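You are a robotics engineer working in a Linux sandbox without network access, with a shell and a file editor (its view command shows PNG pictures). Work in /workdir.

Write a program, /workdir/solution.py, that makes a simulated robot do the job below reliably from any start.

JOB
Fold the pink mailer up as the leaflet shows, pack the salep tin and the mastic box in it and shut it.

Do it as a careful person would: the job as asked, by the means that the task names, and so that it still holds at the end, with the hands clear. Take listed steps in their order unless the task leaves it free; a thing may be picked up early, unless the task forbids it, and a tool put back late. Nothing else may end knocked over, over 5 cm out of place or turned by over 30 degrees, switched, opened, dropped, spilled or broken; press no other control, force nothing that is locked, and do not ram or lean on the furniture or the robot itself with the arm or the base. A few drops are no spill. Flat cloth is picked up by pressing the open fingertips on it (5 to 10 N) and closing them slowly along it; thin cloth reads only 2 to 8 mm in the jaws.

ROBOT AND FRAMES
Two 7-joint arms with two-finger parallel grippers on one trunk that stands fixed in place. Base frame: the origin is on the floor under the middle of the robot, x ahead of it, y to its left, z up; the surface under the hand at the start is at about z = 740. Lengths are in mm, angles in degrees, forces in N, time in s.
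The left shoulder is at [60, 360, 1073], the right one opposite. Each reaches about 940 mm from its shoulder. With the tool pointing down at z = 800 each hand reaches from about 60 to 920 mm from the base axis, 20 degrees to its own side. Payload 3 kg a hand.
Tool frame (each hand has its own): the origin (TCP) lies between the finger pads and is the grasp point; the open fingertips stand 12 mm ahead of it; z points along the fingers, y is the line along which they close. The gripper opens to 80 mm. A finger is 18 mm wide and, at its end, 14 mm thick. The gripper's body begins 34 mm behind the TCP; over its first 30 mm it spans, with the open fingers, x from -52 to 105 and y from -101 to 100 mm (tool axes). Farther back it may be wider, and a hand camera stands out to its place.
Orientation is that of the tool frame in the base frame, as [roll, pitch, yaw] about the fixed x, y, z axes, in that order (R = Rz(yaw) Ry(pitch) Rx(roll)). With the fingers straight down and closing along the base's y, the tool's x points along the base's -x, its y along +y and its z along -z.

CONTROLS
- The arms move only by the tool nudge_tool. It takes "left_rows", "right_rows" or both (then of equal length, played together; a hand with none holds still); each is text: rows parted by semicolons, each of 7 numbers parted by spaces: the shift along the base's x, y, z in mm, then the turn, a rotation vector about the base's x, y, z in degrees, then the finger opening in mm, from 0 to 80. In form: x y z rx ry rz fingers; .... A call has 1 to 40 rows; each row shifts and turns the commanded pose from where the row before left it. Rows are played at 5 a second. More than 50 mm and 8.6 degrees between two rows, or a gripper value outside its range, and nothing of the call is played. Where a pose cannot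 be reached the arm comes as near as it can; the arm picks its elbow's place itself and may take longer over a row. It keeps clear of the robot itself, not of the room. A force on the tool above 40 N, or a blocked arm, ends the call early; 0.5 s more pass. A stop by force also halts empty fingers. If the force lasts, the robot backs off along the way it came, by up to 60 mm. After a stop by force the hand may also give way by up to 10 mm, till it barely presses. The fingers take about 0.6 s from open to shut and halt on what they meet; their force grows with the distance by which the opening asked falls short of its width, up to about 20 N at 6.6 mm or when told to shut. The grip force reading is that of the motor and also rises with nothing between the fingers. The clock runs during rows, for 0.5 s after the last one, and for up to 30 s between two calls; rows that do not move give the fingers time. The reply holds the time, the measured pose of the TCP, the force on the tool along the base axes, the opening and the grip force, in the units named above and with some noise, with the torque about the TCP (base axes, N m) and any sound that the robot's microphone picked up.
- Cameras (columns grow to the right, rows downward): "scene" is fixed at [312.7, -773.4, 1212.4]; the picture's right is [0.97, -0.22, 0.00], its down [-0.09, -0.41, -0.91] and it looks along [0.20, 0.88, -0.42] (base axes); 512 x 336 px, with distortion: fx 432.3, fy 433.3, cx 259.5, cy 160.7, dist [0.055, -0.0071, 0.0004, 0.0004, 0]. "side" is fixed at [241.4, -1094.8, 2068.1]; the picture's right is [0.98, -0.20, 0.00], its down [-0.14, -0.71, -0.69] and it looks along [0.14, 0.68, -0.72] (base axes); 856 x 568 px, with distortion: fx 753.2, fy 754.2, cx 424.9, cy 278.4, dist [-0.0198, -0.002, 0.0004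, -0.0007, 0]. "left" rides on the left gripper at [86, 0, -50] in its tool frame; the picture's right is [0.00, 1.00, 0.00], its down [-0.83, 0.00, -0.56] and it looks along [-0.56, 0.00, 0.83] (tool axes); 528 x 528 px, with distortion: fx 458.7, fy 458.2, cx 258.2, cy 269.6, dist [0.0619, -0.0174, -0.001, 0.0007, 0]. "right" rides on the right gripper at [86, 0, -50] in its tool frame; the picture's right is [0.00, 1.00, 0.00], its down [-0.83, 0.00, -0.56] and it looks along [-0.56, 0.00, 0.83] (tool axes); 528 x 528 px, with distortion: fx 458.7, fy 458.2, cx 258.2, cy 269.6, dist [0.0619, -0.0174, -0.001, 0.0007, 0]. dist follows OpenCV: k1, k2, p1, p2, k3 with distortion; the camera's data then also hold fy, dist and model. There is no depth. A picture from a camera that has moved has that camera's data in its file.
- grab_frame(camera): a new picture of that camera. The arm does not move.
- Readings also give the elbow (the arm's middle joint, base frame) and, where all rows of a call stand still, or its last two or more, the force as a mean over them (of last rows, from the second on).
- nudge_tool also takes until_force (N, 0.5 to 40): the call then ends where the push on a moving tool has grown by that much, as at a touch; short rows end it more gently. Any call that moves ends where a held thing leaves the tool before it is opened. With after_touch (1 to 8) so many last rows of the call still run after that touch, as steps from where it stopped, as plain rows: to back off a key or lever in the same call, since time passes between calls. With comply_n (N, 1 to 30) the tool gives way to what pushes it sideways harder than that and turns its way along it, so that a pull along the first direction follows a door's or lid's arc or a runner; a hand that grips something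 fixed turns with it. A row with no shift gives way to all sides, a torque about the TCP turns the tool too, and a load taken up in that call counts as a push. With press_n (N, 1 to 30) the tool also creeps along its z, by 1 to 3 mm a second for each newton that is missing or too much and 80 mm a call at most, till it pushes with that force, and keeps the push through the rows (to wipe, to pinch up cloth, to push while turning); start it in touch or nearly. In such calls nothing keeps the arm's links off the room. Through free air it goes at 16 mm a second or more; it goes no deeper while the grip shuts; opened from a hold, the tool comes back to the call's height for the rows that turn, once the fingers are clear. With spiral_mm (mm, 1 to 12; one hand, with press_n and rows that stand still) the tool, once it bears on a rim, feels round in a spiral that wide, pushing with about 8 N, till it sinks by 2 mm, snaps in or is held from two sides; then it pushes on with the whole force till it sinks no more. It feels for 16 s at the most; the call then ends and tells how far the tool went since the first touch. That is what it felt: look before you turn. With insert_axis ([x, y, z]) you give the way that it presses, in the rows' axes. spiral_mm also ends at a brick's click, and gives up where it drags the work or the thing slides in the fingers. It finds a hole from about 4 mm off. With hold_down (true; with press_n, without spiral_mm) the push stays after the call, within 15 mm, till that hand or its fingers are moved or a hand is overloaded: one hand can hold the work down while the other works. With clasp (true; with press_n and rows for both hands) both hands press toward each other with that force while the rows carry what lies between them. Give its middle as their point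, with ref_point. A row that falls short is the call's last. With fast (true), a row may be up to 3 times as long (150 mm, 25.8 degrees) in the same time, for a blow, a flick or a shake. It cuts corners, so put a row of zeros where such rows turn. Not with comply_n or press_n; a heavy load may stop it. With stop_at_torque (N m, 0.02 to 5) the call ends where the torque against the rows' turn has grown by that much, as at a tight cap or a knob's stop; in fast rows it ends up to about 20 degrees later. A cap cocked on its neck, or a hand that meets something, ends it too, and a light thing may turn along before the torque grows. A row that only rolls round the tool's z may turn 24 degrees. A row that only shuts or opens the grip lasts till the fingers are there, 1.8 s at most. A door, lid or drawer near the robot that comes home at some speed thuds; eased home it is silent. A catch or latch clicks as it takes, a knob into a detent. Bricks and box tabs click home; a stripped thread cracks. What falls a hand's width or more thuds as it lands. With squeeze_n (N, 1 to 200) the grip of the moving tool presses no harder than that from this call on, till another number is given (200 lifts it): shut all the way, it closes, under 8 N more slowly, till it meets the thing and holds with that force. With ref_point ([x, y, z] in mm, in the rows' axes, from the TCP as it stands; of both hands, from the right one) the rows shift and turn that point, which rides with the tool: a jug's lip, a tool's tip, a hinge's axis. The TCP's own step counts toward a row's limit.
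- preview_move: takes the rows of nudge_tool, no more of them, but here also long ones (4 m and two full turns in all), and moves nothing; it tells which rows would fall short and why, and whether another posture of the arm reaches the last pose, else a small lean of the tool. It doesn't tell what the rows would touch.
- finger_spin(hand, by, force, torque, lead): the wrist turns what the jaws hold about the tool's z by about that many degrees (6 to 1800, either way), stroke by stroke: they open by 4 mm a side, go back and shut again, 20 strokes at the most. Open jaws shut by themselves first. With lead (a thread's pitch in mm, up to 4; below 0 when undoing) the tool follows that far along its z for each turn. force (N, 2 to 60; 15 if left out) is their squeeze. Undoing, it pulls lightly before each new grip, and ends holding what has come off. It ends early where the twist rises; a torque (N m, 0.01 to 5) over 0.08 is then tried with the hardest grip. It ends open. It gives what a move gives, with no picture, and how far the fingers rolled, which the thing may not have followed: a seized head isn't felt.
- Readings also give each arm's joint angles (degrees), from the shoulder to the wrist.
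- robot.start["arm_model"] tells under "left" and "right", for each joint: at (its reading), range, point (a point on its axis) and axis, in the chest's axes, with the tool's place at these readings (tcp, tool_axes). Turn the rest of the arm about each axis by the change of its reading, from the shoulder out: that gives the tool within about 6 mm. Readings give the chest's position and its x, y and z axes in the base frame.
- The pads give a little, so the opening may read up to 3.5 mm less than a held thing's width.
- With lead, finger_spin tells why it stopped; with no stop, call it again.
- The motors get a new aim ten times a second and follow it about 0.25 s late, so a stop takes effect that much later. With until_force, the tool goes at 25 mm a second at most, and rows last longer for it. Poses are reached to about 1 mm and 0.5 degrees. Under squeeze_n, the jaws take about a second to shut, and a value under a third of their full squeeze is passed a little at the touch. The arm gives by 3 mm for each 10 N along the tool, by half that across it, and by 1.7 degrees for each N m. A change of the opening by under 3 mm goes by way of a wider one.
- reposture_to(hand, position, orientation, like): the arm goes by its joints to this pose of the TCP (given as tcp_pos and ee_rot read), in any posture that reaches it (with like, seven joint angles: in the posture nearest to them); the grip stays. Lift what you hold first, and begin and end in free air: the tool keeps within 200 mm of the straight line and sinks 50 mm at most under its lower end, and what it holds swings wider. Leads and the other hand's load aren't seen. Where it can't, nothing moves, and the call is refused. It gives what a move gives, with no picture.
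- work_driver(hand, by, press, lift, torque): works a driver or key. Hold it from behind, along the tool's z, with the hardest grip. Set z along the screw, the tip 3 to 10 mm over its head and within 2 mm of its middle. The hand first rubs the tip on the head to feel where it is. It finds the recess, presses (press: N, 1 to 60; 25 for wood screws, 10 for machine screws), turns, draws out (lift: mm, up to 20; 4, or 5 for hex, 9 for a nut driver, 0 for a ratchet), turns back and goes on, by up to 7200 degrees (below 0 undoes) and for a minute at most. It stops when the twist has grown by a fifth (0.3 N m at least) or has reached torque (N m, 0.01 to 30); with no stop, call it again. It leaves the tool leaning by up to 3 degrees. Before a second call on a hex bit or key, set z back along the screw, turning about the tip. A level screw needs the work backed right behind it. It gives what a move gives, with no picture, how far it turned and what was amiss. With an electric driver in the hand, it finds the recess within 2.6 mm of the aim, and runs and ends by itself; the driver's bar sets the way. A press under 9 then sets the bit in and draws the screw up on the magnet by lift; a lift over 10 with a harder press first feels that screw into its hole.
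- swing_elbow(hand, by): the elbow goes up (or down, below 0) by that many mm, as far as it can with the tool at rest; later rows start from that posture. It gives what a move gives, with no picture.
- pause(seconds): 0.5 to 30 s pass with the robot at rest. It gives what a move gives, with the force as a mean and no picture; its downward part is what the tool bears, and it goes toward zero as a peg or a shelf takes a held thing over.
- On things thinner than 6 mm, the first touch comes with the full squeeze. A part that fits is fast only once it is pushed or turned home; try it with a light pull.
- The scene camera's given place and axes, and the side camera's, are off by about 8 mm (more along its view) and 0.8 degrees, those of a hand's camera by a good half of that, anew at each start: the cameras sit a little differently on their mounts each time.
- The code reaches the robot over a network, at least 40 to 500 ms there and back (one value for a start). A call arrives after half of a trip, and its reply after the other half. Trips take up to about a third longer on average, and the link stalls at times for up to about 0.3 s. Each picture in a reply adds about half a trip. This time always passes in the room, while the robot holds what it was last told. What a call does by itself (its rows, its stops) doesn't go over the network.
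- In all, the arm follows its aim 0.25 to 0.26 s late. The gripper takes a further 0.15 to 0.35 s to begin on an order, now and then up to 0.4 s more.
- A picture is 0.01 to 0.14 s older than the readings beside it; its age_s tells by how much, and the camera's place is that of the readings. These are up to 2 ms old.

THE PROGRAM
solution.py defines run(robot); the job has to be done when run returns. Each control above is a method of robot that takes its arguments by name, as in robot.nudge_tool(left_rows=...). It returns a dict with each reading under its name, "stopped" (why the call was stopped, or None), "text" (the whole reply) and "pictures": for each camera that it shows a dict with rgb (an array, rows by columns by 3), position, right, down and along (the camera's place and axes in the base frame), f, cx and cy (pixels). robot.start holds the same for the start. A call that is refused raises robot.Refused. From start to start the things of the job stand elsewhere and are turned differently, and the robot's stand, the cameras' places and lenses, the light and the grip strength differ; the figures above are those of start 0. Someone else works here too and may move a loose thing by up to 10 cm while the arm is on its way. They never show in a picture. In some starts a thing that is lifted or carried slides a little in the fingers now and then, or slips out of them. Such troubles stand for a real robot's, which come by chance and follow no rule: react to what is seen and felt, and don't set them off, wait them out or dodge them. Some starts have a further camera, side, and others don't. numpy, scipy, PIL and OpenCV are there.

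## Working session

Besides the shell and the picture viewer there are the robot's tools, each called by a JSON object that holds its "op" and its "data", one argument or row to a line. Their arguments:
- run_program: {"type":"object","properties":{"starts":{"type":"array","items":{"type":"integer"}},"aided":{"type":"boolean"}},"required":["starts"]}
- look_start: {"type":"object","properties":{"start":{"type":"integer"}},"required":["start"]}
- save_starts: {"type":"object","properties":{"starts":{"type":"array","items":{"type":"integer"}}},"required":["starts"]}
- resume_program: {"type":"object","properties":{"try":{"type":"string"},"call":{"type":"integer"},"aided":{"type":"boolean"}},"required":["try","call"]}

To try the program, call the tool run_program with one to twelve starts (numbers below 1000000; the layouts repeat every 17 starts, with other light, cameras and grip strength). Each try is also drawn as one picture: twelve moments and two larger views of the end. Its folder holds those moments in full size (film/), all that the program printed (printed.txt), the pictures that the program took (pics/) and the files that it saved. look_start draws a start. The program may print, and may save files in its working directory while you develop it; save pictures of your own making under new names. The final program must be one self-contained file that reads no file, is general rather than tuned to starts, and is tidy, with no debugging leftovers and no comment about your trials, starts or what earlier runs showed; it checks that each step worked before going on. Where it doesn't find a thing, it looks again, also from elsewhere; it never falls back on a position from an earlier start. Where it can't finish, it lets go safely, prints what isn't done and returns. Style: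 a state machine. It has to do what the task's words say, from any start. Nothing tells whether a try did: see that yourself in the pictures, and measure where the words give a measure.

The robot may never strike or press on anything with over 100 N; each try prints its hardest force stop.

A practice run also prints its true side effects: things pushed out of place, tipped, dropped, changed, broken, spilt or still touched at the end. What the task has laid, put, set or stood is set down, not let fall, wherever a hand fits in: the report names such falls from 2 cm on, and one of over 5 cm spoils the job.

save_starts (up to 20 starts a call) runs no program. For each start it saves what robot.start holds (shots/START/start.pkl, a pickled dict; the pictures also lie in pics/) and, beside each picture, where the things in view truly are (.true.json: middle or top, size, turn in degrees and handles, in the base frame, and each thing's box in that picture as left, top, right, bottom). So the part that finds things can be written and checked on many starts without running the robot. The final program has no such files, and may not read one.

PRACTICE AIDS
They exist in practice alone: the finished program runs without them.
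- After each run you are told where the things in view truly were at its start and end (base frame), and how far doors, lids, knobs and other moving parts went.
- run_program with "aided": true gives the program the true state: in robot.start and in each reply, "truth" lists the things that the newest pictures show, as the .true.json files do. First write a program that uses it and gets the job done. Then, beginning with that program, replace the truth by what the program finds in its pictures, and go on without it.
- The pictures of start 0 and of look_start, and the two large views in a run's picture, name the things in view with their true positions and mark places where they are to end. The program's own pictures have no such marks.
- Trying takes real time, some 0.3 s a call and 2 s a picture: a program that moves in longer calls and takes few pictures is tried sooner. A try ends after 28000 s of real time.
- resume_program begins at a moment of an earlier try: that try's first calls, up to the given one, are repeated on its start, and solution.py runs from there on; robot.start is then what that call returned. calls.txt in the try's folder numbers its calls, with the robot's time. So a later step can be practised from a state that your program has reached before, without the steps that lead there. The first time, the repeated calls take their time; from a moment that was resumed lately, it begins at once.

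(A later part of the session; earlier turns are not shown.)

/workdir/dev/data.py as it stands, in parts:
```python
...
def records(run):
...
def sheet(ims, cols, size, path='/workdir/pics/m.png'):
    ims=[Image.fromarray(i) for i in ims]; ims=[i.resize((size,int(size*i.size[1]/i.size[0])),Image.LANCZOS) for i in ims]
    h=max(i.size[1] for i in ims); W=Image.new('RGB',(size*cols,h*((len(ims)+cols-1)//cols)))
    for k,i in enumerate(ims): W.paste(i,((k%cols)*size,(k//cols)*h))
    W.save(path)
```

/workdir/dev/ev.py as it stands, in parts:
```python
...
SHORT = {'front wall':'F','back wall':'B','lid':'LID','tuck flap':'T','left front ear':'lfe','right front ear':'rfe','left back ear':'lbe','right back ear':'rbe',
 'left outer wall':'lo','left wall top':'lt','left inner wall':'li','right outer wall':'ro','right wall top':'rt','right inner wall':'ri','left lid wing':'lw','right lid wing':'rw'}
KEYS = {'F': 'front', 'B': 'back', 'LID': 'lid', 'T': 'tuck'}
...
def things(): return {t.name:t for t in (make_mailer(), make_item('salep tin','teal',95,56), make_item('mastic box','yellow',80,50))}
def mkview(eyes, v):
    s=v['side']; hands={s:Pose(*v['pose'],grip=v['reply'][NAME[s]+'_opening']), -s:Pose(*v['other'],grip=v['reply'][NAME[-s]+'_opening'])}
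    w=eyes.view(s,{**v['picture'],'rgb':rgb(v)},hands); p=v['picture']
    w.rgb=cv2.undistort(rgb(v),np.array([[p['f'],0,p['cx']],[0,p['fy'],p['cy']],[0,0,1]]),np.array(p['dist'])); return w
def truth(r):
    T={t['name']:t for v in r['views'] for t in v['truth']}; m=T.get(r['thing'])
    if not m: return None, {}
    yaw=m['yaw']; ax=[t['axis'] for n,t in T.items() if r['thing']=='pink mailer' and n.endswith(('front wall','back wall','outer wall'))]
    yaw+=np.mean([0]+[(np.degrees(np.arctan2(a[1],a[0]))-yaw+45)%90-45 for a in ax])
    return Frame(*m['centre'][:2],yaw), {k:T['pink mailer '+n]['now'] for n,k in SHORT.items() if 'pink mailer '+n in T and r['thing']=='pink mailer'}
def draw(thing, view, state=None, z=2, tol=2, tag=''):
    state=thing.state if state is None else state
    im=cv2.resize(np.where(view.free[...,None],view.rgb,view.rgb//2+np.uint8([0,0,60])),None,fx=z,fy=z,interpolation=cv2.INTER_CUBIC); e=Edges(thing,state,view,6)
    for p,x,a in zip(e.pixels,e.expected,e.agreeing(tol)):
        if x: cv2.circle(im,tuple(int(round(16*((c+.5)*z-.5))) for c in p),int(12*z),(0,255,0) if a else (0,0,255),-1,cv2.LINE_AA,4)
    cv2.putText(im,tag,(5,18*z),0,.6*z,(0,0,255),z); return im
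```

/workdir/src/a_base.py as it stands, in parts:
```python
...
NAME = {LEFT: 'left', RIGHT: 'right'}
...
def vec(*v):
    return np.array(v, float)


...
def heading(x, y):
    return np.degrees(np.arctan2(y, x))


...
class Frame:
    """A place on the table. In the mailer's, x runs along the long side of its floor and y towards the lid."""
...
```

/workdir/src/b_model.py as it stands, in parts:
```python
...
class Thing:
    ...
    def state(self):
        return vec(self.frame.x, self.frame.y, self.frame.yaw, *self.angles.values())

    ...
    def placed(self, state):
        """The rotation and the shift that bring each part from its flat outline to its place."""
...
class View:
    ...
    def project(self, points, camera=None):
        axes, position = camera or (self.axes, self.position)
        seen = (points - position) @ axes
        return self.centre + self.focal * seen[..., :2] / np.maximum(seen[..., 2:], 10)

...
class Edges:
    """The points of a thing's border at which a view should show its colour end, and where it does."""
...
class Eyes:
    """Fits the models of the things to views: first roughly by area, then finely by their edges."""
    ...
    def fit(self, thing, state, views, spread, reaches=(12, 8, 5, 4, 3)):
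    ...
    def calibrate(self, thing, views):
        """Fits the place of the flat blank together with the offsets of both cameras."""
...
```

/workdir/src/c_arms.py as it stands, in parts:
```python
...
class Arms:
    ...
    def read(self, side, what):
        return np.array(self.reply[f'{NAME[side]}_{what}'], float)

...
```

View /workdir/pics/m.png

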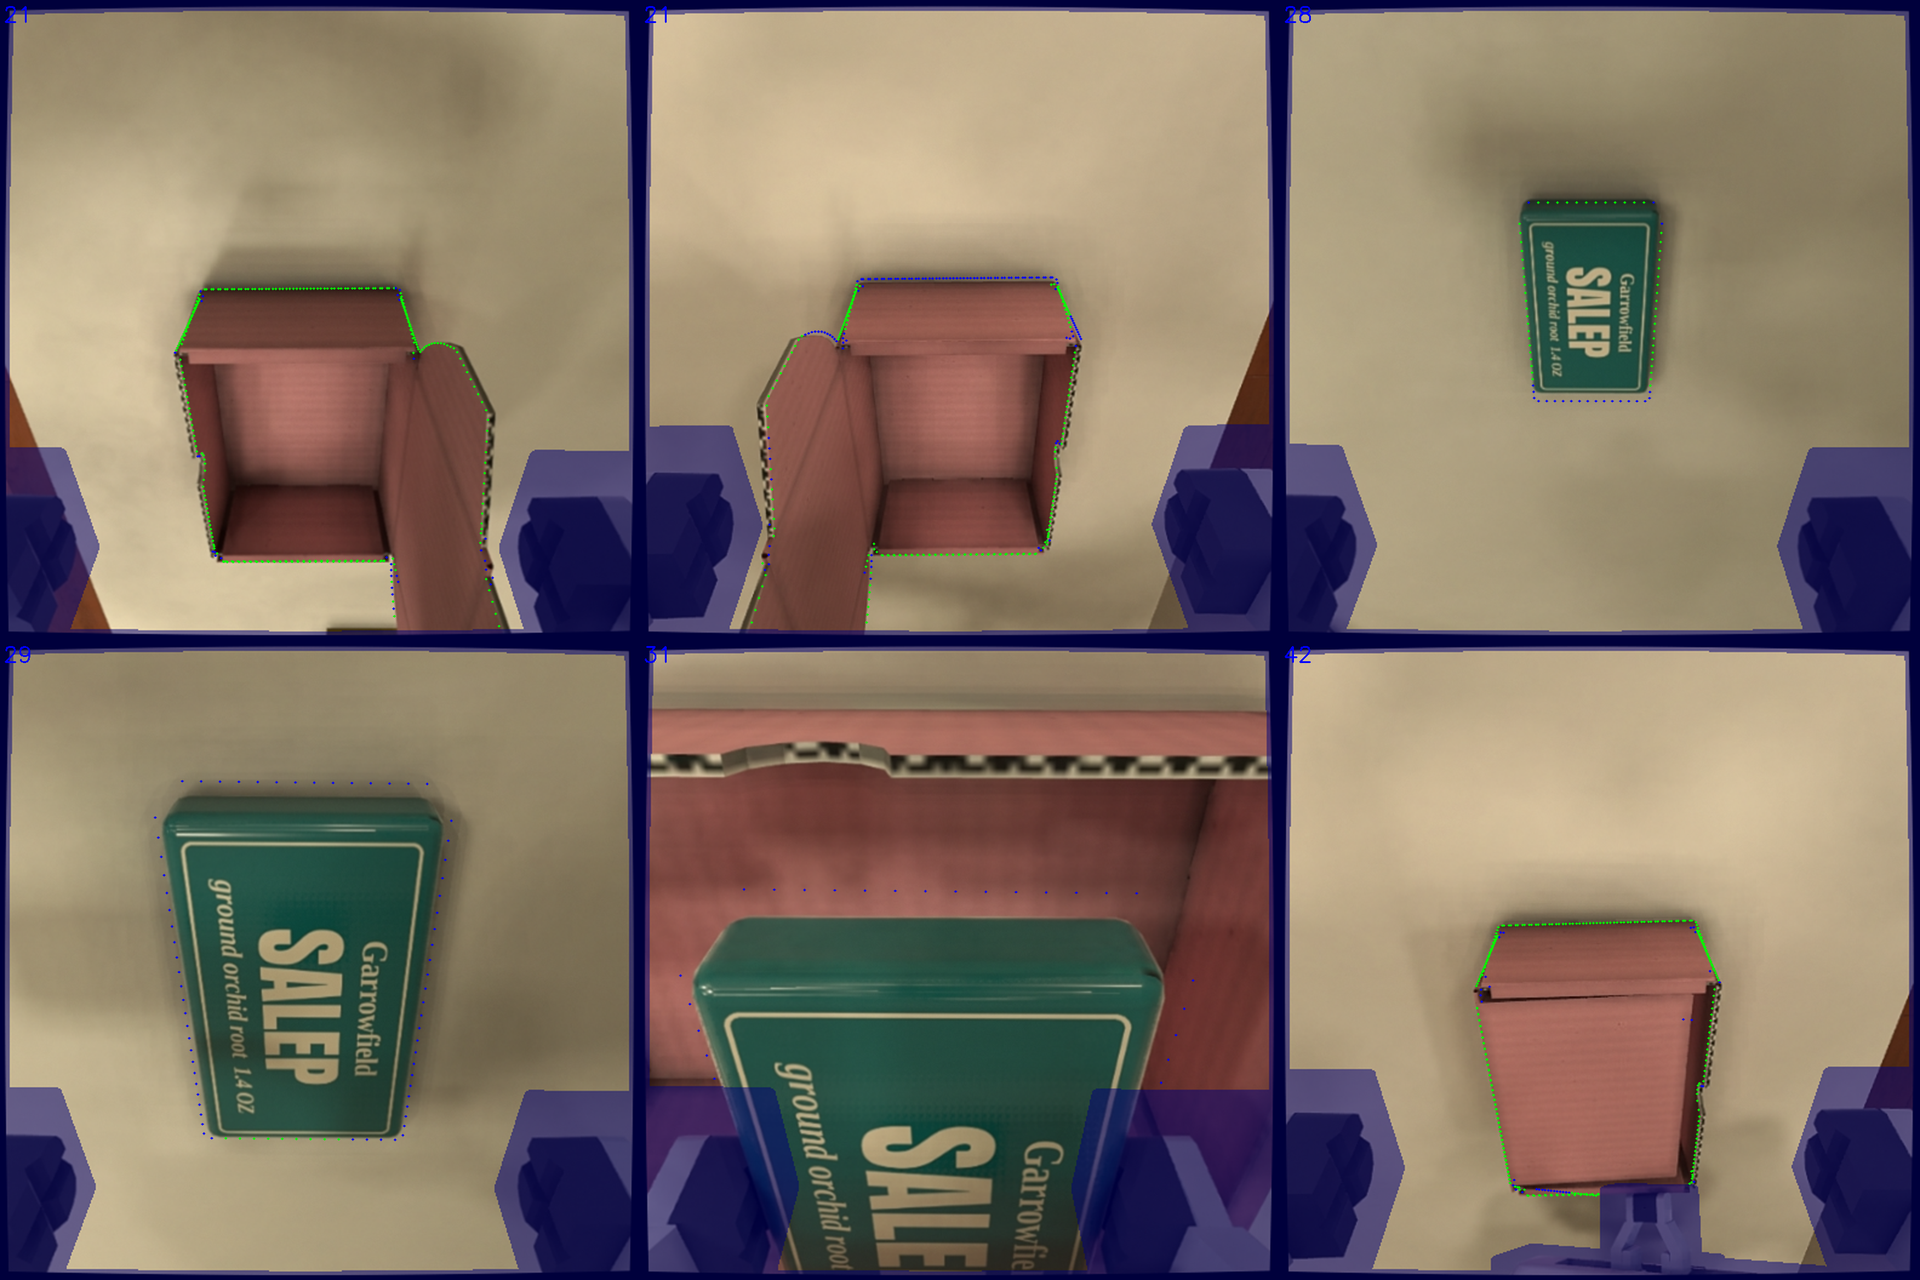

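```bash
cd /workdir; cat > dev/v3.py <<'EOF'
exec(open('/workdir/dev/ev.py').read())
for run in ('055_start15','055_start4','055_start2','055_start13'):
    R=records(run); ic=[i for i,r in enumerate(R) if r['kind']=='calibrate'][0]; r=R[ic]; eyes=Eyes(); T=things(); m=T['pink mailer']; f,_=truth(r); m.frame=Frame(f.x+5,f.y-4,f.yaw+2)
    V=[mkview(eyes,v) for v in r['views']]; ok=eyes.calibrate(m,V); s0=m.state
    print(run,ok,eyes.quality,np.round(m.state[:3]-[f.x,f.y,f.yaw],2),np.round(eyes.offsets[-1],2),np.round(eyes.offsets[1],2))
    def away(v,d):
        a=v.axes[:2,2]/np.linalg.norm(v.axes[:2,2]); return '%5.1f %5.1f'%(d@a, d@[-a[1],a[0]])
    print('  single:', ' | '.join(away(v,eyes.fit(m,s0,[v],vec(30,30,30,*[0]*16))[:2]-s0[:2]) for v in V))
    o=[]
    for r in R[ic:]:
        if r['step']=='pick':
            th=T[r['thing']]; f,_=truth(r); v=mkview(eyes,r['views'][0]); st=vec(f.x,f.y,f.yaw); o.append(th.name[0]+NAME[v.side][0]+' '+away(v,eyes.fit(th,st,[v],vec(30,30,30),(25,20,20))[:2]-st[:2]))
    print('  items:',' | '.join(o))
EOF
python3 dev/v3.py; python3 - <<'EOF'
exec(open('/workdir/dev/ev.py').read())
R=records('055_start15')
for i in (8,20):
    for t in R[i]['views'][0]['truth']: print(t)
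print(R[8]['views'][0]['picture'], R[8]['views'][0]['pose'])
EOF
```

```text
055_start15 True (np.int64(1693), np.int64(1761)) [ 0.35 -0.53  0.1 ] [-0.08  0.21 -0.4   2.1   4.02  2.94] [-0.37  0.35  0.09 -0.1   6.98 -0.28]
  single:   0.6   1.0 |   0.1  -0.3 |  -0.1   0.1 |   0.0   0.1 |   0.4  -0.6 |   0.1   0.3 |   0.1  -0.1 |  -0.2  -0.1
  items: sl   0.8   0.7 | sl   5.2   0.3 | mr   2.9  -0.1 | mr   2.7  -0.6
055_start4 True (np.int64(1677), np.int64(1728)) [-0.17  0.83  0.29] [ 0.52  0.5  -0.48  2.16  0.94  2.7 ] [-0.13  0.18 -0.37 -1.33 -3.21 -8.72]
  single:  -0.2   0.3 |  -0.1   0.0 |   0.2  -0.0 |   0.1  -0.1 |  -0.3   0.1 |   0.3   0.3 |  -0.1  -0.4 |  -0.0  -0.3
  items: sl   2.8   1.0 | sl   4.2   0.5 | mr   2.5   0.6 | mr   1.1  -0.2
055_start2 True (np.int64(1587), np.int64(1737)) [ 0.08 -0.39 -0.21] [ 0.19 -0.08  0.39 -1.59  7.56  2.29] [ 0.16 -0.51  0.28  5.77  2.78 -3.02]
  single:   1.0   0.7 |   0.1  -0.6 |  -0.0  -0.1 |   0.1   0.1 |   0.4  -0.9 |  -0.1   0.2 |  -0.0   0.1 |  -0.2   0.2
  items: sl   0.1   1.1 | sl   5.4   0.9 | mr   1.1   0.2 | mr   1.0   0.1
055_start13 True (np.int64(1581), np.int64(1721)) [ 0.66 -1.12 -0.06] [ 0.23  0.1  -0.12 -1.08 -0.01 -0.14] [-0.04  0.03  0.53  5.97 -7.54 -0.58]
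  single:   1.6   1.9 |  -0.2  -0.4 |   0.0   0.1 |   0.1   0.0 |   1.2  -1.4 |  -0.0   0.4 |  -0.0   0.1 |  -0.0  -0.0
  items: sl   2.7   1.4 | sl   3.1   1.3 | mr   2.6  -0.9 | mr   2.4  -0.9
{'name': 'pink mailer right back ear', 'centre': [489.0, -7.0, 741.0], 'handles': [[469.0, -3.0, 741.0]], 'moves': 'turns', 'axis': [0.0, 1.0, 0.0], 'pivot': [514.0, -9.0, 741.0], 'now': 0.0, 'shut_open': [90.0, 0.0]}
{'name': 'pink mailer left front ear', 'centre': [709.0, 161.0, 741.0], 'handles': [[729.0, 157.0, 741.0]], 'moves': 'turns', 'axis': [0.0, -1.0, 0.0], 'pivot': [684.0, 163.0, 741.0], 'now': -0.0, 'shut_open': [90.0, 0.0]}
{'name': 'mastic box', 'centre': [599.0, -380.0, 748.0], 'size': [80.0, 50.0, 17.0], 'yaw': 180.0, 'tilt': 0, 'foot_top_z': [740.0, 757.0]}
{'name': 'pink mailer right outer wall', 'centre': [482.0, 77.0, 741.0], 'moves': 'turns', 'axis': [0.0, 1.0, 0.0], 'pivot': [511.0, 77.0, 741.0], 'now': -0.0, 'shut_open': [90.0, 0.0]}
{'name': 'pink mailer right wall top', 'centre': [449.0, 77.0, 741.0], 'moves': 'turns', 'axis': [0.0, 1.0, 0.0], 'pivot': [453.0, 77.0, 741.0], 'now': 0.0, 'shut_open': [90.0, 0.0]}
{'name': 'pink mailer front wall', 'centre': [599.0, 162.0, 741.0], 'moves': 'turns', 'axis': [1.0, 0.0, 0.0], 'pivot': [599.0, 133.0, 741.0], 'now': 0.0, 'shut_open': [90.0, 0.0]}
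{'name': 'pink mailer lid', 'centre': [598.0, -93.0, 741.0], 'moves': 'turns', 'axis': [-1.0, 0.0, 0.0], 'pivot': [599.0, -38.0, 741.0], 'now': -0.0, 'shut_open': [90.0, 0.0]}
{'name': 'pink mailer', 'centre': [599.0, 77.0, 741.0], 'size': [176.0, 113.0, 3.0], 'yaw': 180.0, 'tilt': 0, 'foot_top_z': [740.0, 743.0]}
{'name': 'pink mailer inside', 'top': [599.0, 73.0, 743.0], 'size': [132.0, 86.0], 'yaw': 180.0}
{'name': 'pink mailer right lid wing', 'centre': [500.0, -93.0, 741.0], 'handles': [[480.0, -105.0, 741.0]], 'moves': 'turns', 'axis': [0.0, 1.0, 0.0], 'pivot': [521.0, -91.0, 741.0], 'now': 0.0, 'shut_open': [90.0, 0.0]}
{'name': 'pink mailer right front ear', 'centre': [489.0, 161.0, 741.0], 'handles': [[470.0, 158.0, 741.0]], 'moves': 'turns', 'axis': [0.0, 1.0, 0.0], 'pivot': [514.0, 163.0, 741.0], 'now': -0.0, 'shut_open': [90.0, 0.0]}
{'name': 'pink mailer right inner wall', 'centre': [417.0, 77.0, 741.0], 'handles': [[397.0, 77.0, 741.0]], 'moves': 'turns', 'axis': [0.0, 1.0, 0.0], 'pivot': [446.0, 77.0, 741.0], 'now': 0.0, 'shut_open': [90.0, 0.0]}
{'name': 'pink mailer left lid wing', 'centre': [697.0, -94.0, 741.0], 'handles': [[716.0, -106.0, 741.0]], 'moves': 'turns', 'axis': [0.0, -1.0, 0.0], 'pivot': [675.0, -91.0, 741.0], 'now': 0.0, 'shut_open': [90.0, 0.0]}
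{'name': 'pink mailer tuck flap', 'centre': [598.0, -173.0, 741.0], 'handles': [[598.0, -190.0, 741.0]], 'moves': 'turns', 'axis': [-1.0, 0.0, 0.0], 'pivot': [598.0, -147.0, 741.0], 'now': -0.0, 'shut_open': [90.0, 0.0]}
{'name': 'pink mailer back wall', 'centre': [599.0, -9.0, 741.0], 'moves': 'turns', 'axis': [-1.0, 0.0, 0.0], 'pivot': [599.0, 20.0, 741.0], 'now': -0.0, 'shut_open': [90.0, 0.0]}
{'name': 'salep tin', 'centre': [598.0, 380.0, 748.0], 'size': [95.0, 56.0, 17.0], 'yaw': 0.0, 'tilt': 0, 'foot_top_z': [740.0, 757.0]}
{'name': 'pink mailer left front ear', 'centre': [500.0, 22.0, 771.0], 'handles': [[520.0, 22.0, 768.0]], 'moves': 'turns', 'axis': [0.07, 0.0, -1.0], 'pivot': [475.0, 22.0, 771.0], 'now': 89.5, 'shut_open': [90.0, 0.0]}
{'name': 'mastic box', 'centre': [599.0, -380.0, 748.0], 'size': [80.0, 50.0, 17.0], 'yaw': 180.0, 'tilt': 0, 'foot_top_z': [740.0, 757.0]}
{'name': 'pink mailer tuck flap', 'centre': [604.0, -62.0, 934.0], 'handles': [[604.0, -62.0, 952.0]], 'moves': 'turns', 'axis': [0.0, -1.0, 0.0], 'pivot': [602.0, -62.0, 909.0], 'now': 1.1, 'shut_open': [90.0, 0.0]}
{'name': 'pink mailer front wall', 'centre': [476.0, -63.0, 770.0], 'moves': 'turns', 'axis': [0.0, 1.0, 0.0], 'pivot': [478.0, -63.0, 742.0], 'now': 86.1, 'shut_open': [90.0, 0.0]}
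{'name': 'pink mailer lid', 'centre': [599.0, -62.0, 854.0], 'moves': 'turns', 'axis': [0.0, -1.0, 0.0], 'pivot': [595.0, -63.0, 800.0], 'now': 0.3, 'shut_open': [90.0, 0.0]}
{'name': 'pink mailer', 'centre': [534.0, -63.0, 742.0], 'size': [176.0, 113.0, 3.0], 'yaw': -90.0, 'tilt': 0, 'foot_top_z': [740.0, 743.0]}
{'name': 'pink mailer inside', 'top': [538.0, -63.0, 743.0], 'size': [132.0, 86.0], 'yaw': -90.0}
{'name': 'pink mailer left inner wall', 'centre': [534.0, 19.0, 772.0], 'handles': [[534.0, 19.0, 751.0]], 'moves': 'turns', 'axis': [1.0, 0.0, 0.0], 'pivot': [534.0, 19.0, 800.0], 'now': 96.7, 'shut_open': [90.0, 0.0]}
{'name': 'pink mailer right lid wing', 'centre': [599.0, -161.0, 856.0], 'handles': [[600.0, -180.0, 867.0]], 'moves': 'turns', 'axis': [-0.07, 0.0, -1.0], 'pivot': [599.0, -139.0, 853.0], 'now': 0.1, 'shut_open': [90.0, 0.0]}
{'name': 'pink mailer left wall top', 'centre': [534.0, 22.0, 800.0], 'moves': 'turns', 'axis': [1.0, 0.0, 0.0], 'pivot': [534.0, 26.0, 799.0], 'now': 83.6, 'shut_open': [90.0, 0.0]}
{'name': 'pink mailer right front ear', 'centre': [501.0, -150.0, 771.0], 'handles': [[521.0, -152.0, 769.0]], 'moves': 'turns', 'axis': [-0.07, 0.0, 1.0], 'pivot': [476.0, -148.0, 772.0], 'now': 84.0, 'shut_open': [90.0, 0.0]}
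{'name': 'pink mailer left outer wall', 'centre': [534.0, 26.0, 771.0], 'moves': 'turns', 'axis': [1.0, 0.0, 0.0], 'pivot': [534.0, 25.0, 741.0], 'now': 89.6, 'shut_open': [90.0, 0.0]}
{'name': 'pink mailer left back ear', 'centre': [568.0, 22.0, 771.0], 'handles': [[548.0, 22.0, 768.0]], 'moves': 'turns', 'axis': [0.07, 0.0, 1.0], 'pivot': [593.0, 22.0, 771.0], 'now': 89.5, 'shut_open': [90.0, 0.0]}
{'name': 'pink mailer left lid wing', 'centre': [598.0, 36.0, 855.0], 'handles': [[599.0, 56.0, 867.0]], 'moves': 'turns', 'axis': [0.07, 0.0, 1.0], 'pivot': [598.0, 15.0, 853.0], 'now': 0.2, 'shut_open': [90.0, 0.0]}
{'name': 'pink mailer back wall', 'centre': [593.0, -63.0, 771.0], 'moves': 'turns', 'axis': [0.0, -1.0, 0.0], 'pivot': [591.0, -63.0, 742.0], 'now': 85.8, 'shut_open': [90.0, 0.0]}
{'name': 'salep tin', 'centre': [598.0, 380.0, 748.0], 'size': [95.0, 56.0, 17.0], 'yaw': 0.0, 'tilt': 0, 'foot_top_z': [740.0, 757.0]}
{'position': array([ 446.3,  189.6, 1020.5]), 'right': array([ 0.2616,  0.9652, -0.    ]), 'down': array([ 0.7979, -0.2163,  0.5627]), 'along': array([ 0.5431, -0.1472, -0.8267]), 'f': 458.7, 'cx': 258.2, 'cy': 269.6, 'fy': 458.2, 'dist': array([ 0.0619, -0.0174, -0.001 ,  0.0007,  0.    ]), 'model': 'radial', 'age_s': 0.014} (array([529.9, 166.4, 970.1]), np.float64(164.9), np.float64(-0.0), np.float64(0.0))
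```

```bash
cd /workdir; cat > dev/v4.py <<'EOF'
exec(open('/workdir/dev/ev.py').read())
from collections import defaultdict
D=defaultdict(list)
for run in ('055_start15','055_start4','055_start2','055_start13'):
    R=records(run); ic=[i for i,r in enumerate(R) if r['kind']=='calibrate'][0]; r=R[ic]; eyes=Eyes(); T=things(); m=T['pink mailer']; f,_=truth(r); m.frame=Frame(f.x+5,f.y-4,f.yaw+2)
    V=[mkview(eyes,v) for v in r['views']]; ok=eyes.calibrate(m,V); names=list(m.parts)
    for r in R[ic:]:
        if r['thing']=='pink mailer' and r['step'] in sys.argv[1:]:
            f,_=truth(r); st=vec(f.x,f.y,f.yaw,*[r['truth'].get('pink mailer '+[n for n,k in SHORT.items() if KEYS[k]==h][0],{'now':0})['now'] for h in m.angles])
            Rr,t=m.placed(st)
            for v in r['views']:
                v=mkview(eyes,v); e=Edges(m,st,v,10); P=np.einsum('nij,nj->ni',Rr[m.owner],e.local)+t[m.owner]; dep=(P-v.position)@v.axes[:,2]
                for i in np.where(e.found)[0]:
                    n=names[m.owner[i]]; n=n if isinstance(n,str) else n[0]+(' near' if n[1]==v.side else ' far')
                    D[(n,float(round(m.outward[i,0]*v.side,1))+0,float(round(m.outward[i,1],1))+0,bool(m.creased[i]),int(round(heading(e.normals[i,0]*v.side,-e.normals[i,1])/45))*45)].append((e.miss[i]*dep[i]/459,P[i,2]-740,e.pixels[i,1]))
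for k in sorted(D):
    a=np.array(D[k])
    if len(a)>60: print(k,'miss %.2f sd %.2f n %d z %.0f row %.0f'%(np.median(a[:,0]),a[:,0].std(),len(a),a[:,1].mean(),a[:,2].mean()))
EOF
python3 dev/v4.py fold_wing pack stow fold_tuck; echo; python3 dev/v4.py fold_ears crease_back
```

```text
('back', 0.0, 1.0, False, -180) miss 2.59 sd 1.08 n 80 z 59 row 302
('back', 1.0, 0.0, True, 135) miss -0.38 sd 0.89 n 324 z 30 row 268
('back', 1.0, 0.0, True, 180) miss -0.41 sd 1.25 n 156 z 30 row 271
('back ear near', -1.0, 0.0, True, 135) miss -0.30 sd 0.92 n 351 z 30 row 268
('back ear near', -1.0, 0.0, True, 180) miss -0.42 sd 1.23 n 169 z 30 row 271
('floor', 0.0, 1.0, True, -180) miss 2.57 sd 1.27 n 67 z 2 row 254
('floor', 1.0, 0.0, True, 90) miss -1.52 sd 0.78 n 1120 z 1 row 241
('front', 0.0, -1.0, False, 0) miss -0.53 sd 1.03 n 1554 z 58 row 384
('front', 1.0, 0.0, True, 45) miss -0.99 sd 1.30 n 479 z 32 row 270
('front ear far', 1.0, 0.0, True, 0) miss -1.28 sd 1.65 n 98 z 52 row 452
('front ear near', -1.0, 0.0, True, 45) miss -0.93 sd 1.16 n 481 z 30 row 268
('inner far', 1.0, 0.0, True, -90) miss 3.06 sd 0.58 n 953 z 61 row 462
('lid', 1.0, 0.0, True, 135) miss -1.29 sd 0.74 n 652 z 100 row 355
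('lid', 1.0, 0.0, True, 180) miss -1.39 sd 0.93 n 168 z 112 row 374
('outer far', -1.0, 0.0, True, -90) miss -0.35 sd 0.44 n 945 z 61 row 466
('outer near', -1.0, 0.0, True, 90) miss -1.56 sd 0.80 n 1160 z 1 row 241
('outer near', 0.0, -1.0, False, 0) miss -0.39 sd 1.14 n 599 z 31 row 263
('outer near', 0.0, 1.0, False, 180) miss 0.71 sd 1.65 n 559 z 29 row 263
('top far', 1.0, 0.0, True, -90) miss -0.35 sd 0.44 n 945 z 61 row 466
('wing far', -0.8, -0.6, False, 0) miss -1.13 sd 0.66 n 90 z 100 row 504
('wing far', -0.7, -0.7, False, 0) miss -0.97 sd 0.61 n 108 z 87 row 489
('wing far', -0.6, -0.8, False, 45) miss -1.21 sd 0.63 n 100 z 76 row 474
('wing near', -1.0, 0.0, True, 135) miss -1.30 sd 0.74 n 669 z 99 row 353
('wing near', -1.0, 0.0, True, 180) miss -1.40 sd 0.93 n 175 z 112 row 374
('wing near', 0.3, 0.9, False, -90) miss 1.17 sd 0.50 n 323 z 156 row 440
('wing near', 1.0, 0.0, False, -45) miss 0.68 sd 0.66 n 250 z 141 row 412

('front', -1.0, 0.0, True, -180) miss 1.45 sd 1.20 n 72 z 40 row 443
('front', 0.0, -1.0, False, 0) miss 0.03 sd 0.89 n 462 z 58 row 386
('inner far', -1.0, 0.0, False, -90) miss 0.09 sd 0.55 n 190 z 3 row 483
('inner near', 0.1, -1.0, False, 0) miss 0.48 sd 1.27 n 168 z 3 row 111
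('inner near', 0.1, 1.0, False, -180) miss -0.15 sd 1.33 n 168 z 3 row 112
('inner near', 1.0, 0.0, False, 90) miss 0.38 sd 0.99 n 310 z 3 row 60
('lid', -1.0, 0.0, True, 0) miss 2.00 sd 1.35 n 87 z 79 row 481
('outer far', 0.0, -1.0, False, 0) miss -0.15 sd 0.67 n 79 z 3 row 437
('outer far', 0.0, 1.0, False, -180) miss 0.68 sd 0.63 n 72 z 3 row 437
('outer near', 0.0, -1.0, False, 0) miss 0.34 sd 0.99 n 166 z 3 row 205
('outer near', 0.0, 1.0, False, -180) miss -0.06 sd 1.12 n 168 z 3 row 206
('wing near', 0.3, 0.9, False, -180) miss 0.57 sd 1.01 n 156 z 153 row 404
('wing near', 1.0, 0.0, False, 180) miss -0.19 sd 0.88 n 72 z 127 row 320
```

```bash
cd /workdir; cat > dev/v5.py <<'EOF'
exec(open('/workdir/dev/ev.py').read())
ims=[]
for run in ('055_start15','055_start4','055_start2','055_start13'):
    R=records(run); ic=[i for i,r in enumerate(R) if r['kind']=='calibrate'][0]; r=R[ic]; eyes=Eyes(); T=things(); m=T['pink mailer']; f,_=truth(r); m.frame=Frame(f.x+5,f.y-4,f.yaw+2)
    V=[mkview(eyes,v) for v in r['views']]; ok=eyes.calibrate(m,V)
    for r in R[ic:]:
        if r['step']=='pick':
            th=T[r['thing']]; f,_=truth(r); v=mkview(eyes,r['views'][0]); st=vec(f.x,f.y,f.yaw); e=Edges(th,st,v,30); Rr,t=th.placed(st)
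            P=lambda l: v.project(l@Rr[0].T+t[0]); sc=((P(e.local+th.outward)-e.pixels)*e.normals).sum(1); d=np.round(heading(e.normals[:,0],-e.normals[:,1])/90)%4
            print(th.name[:5],'z %3.0f'%(r['views'][0]['pose'][0][2]-740),' '.join('%s %5.1f'%(n,np.median((e.miss/sc)[(d==k)&e.found])) for k,n in enumerate(('right','near','left','far'))))
            if r['views'][0]['pose'][0][2]<840: ims.append(draw(th,v,st)[100:900,130:930])
sheet(ims[:4],2,800)
EOF
python3 dev/v5.py
```

```text
salep z 170 right   0.0 near  -4.7 left  -1.4 far  -0.4
salep z  70 right  -0.9 near  -5.6 left  -1.7 far  -0.9
masti z 170 right   0.3 near  -3.0 left   0.4 far   2.4
masti z  70 right  -0.5 near  -2.6 left   0.7 far   2.6
salep z 170 right   0.1 near  -3.3 left  -1.9 far  -2.2
salep z  69 right  -1.1 near  -4.6 left  -2.0 far  -3.7
masti z 170 right   0.7 near  -2.8 left  -0.5 far   1.8
masti z  70 right  -0.3 near  -2.0 left   0.1 far   0.8
salep z 168 right   0.4 near  -4.9 left  -1.9 far  -0.5
salep z  68 right  -0.3 near  -5.8 left  -2.3 far  -1.0
masti z 171 right   0.5 near  -1.3 left   0.1 far   0.7
masti z  70 right   0.2 near  -1.0 left   0.1 far   0.8
salep z 170 right   0.4 near  -4.9 left  -2.3 far  -1.5
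salep z  70 right  -0.1 near  -3.5 left  -2.9 far  -1.2
masti z 170 right  -0.5 near  -2.7 left   1.1 far   2.2
masti z  71 right  -0.8 near  -2.4 left   1.0 far   2.4
```

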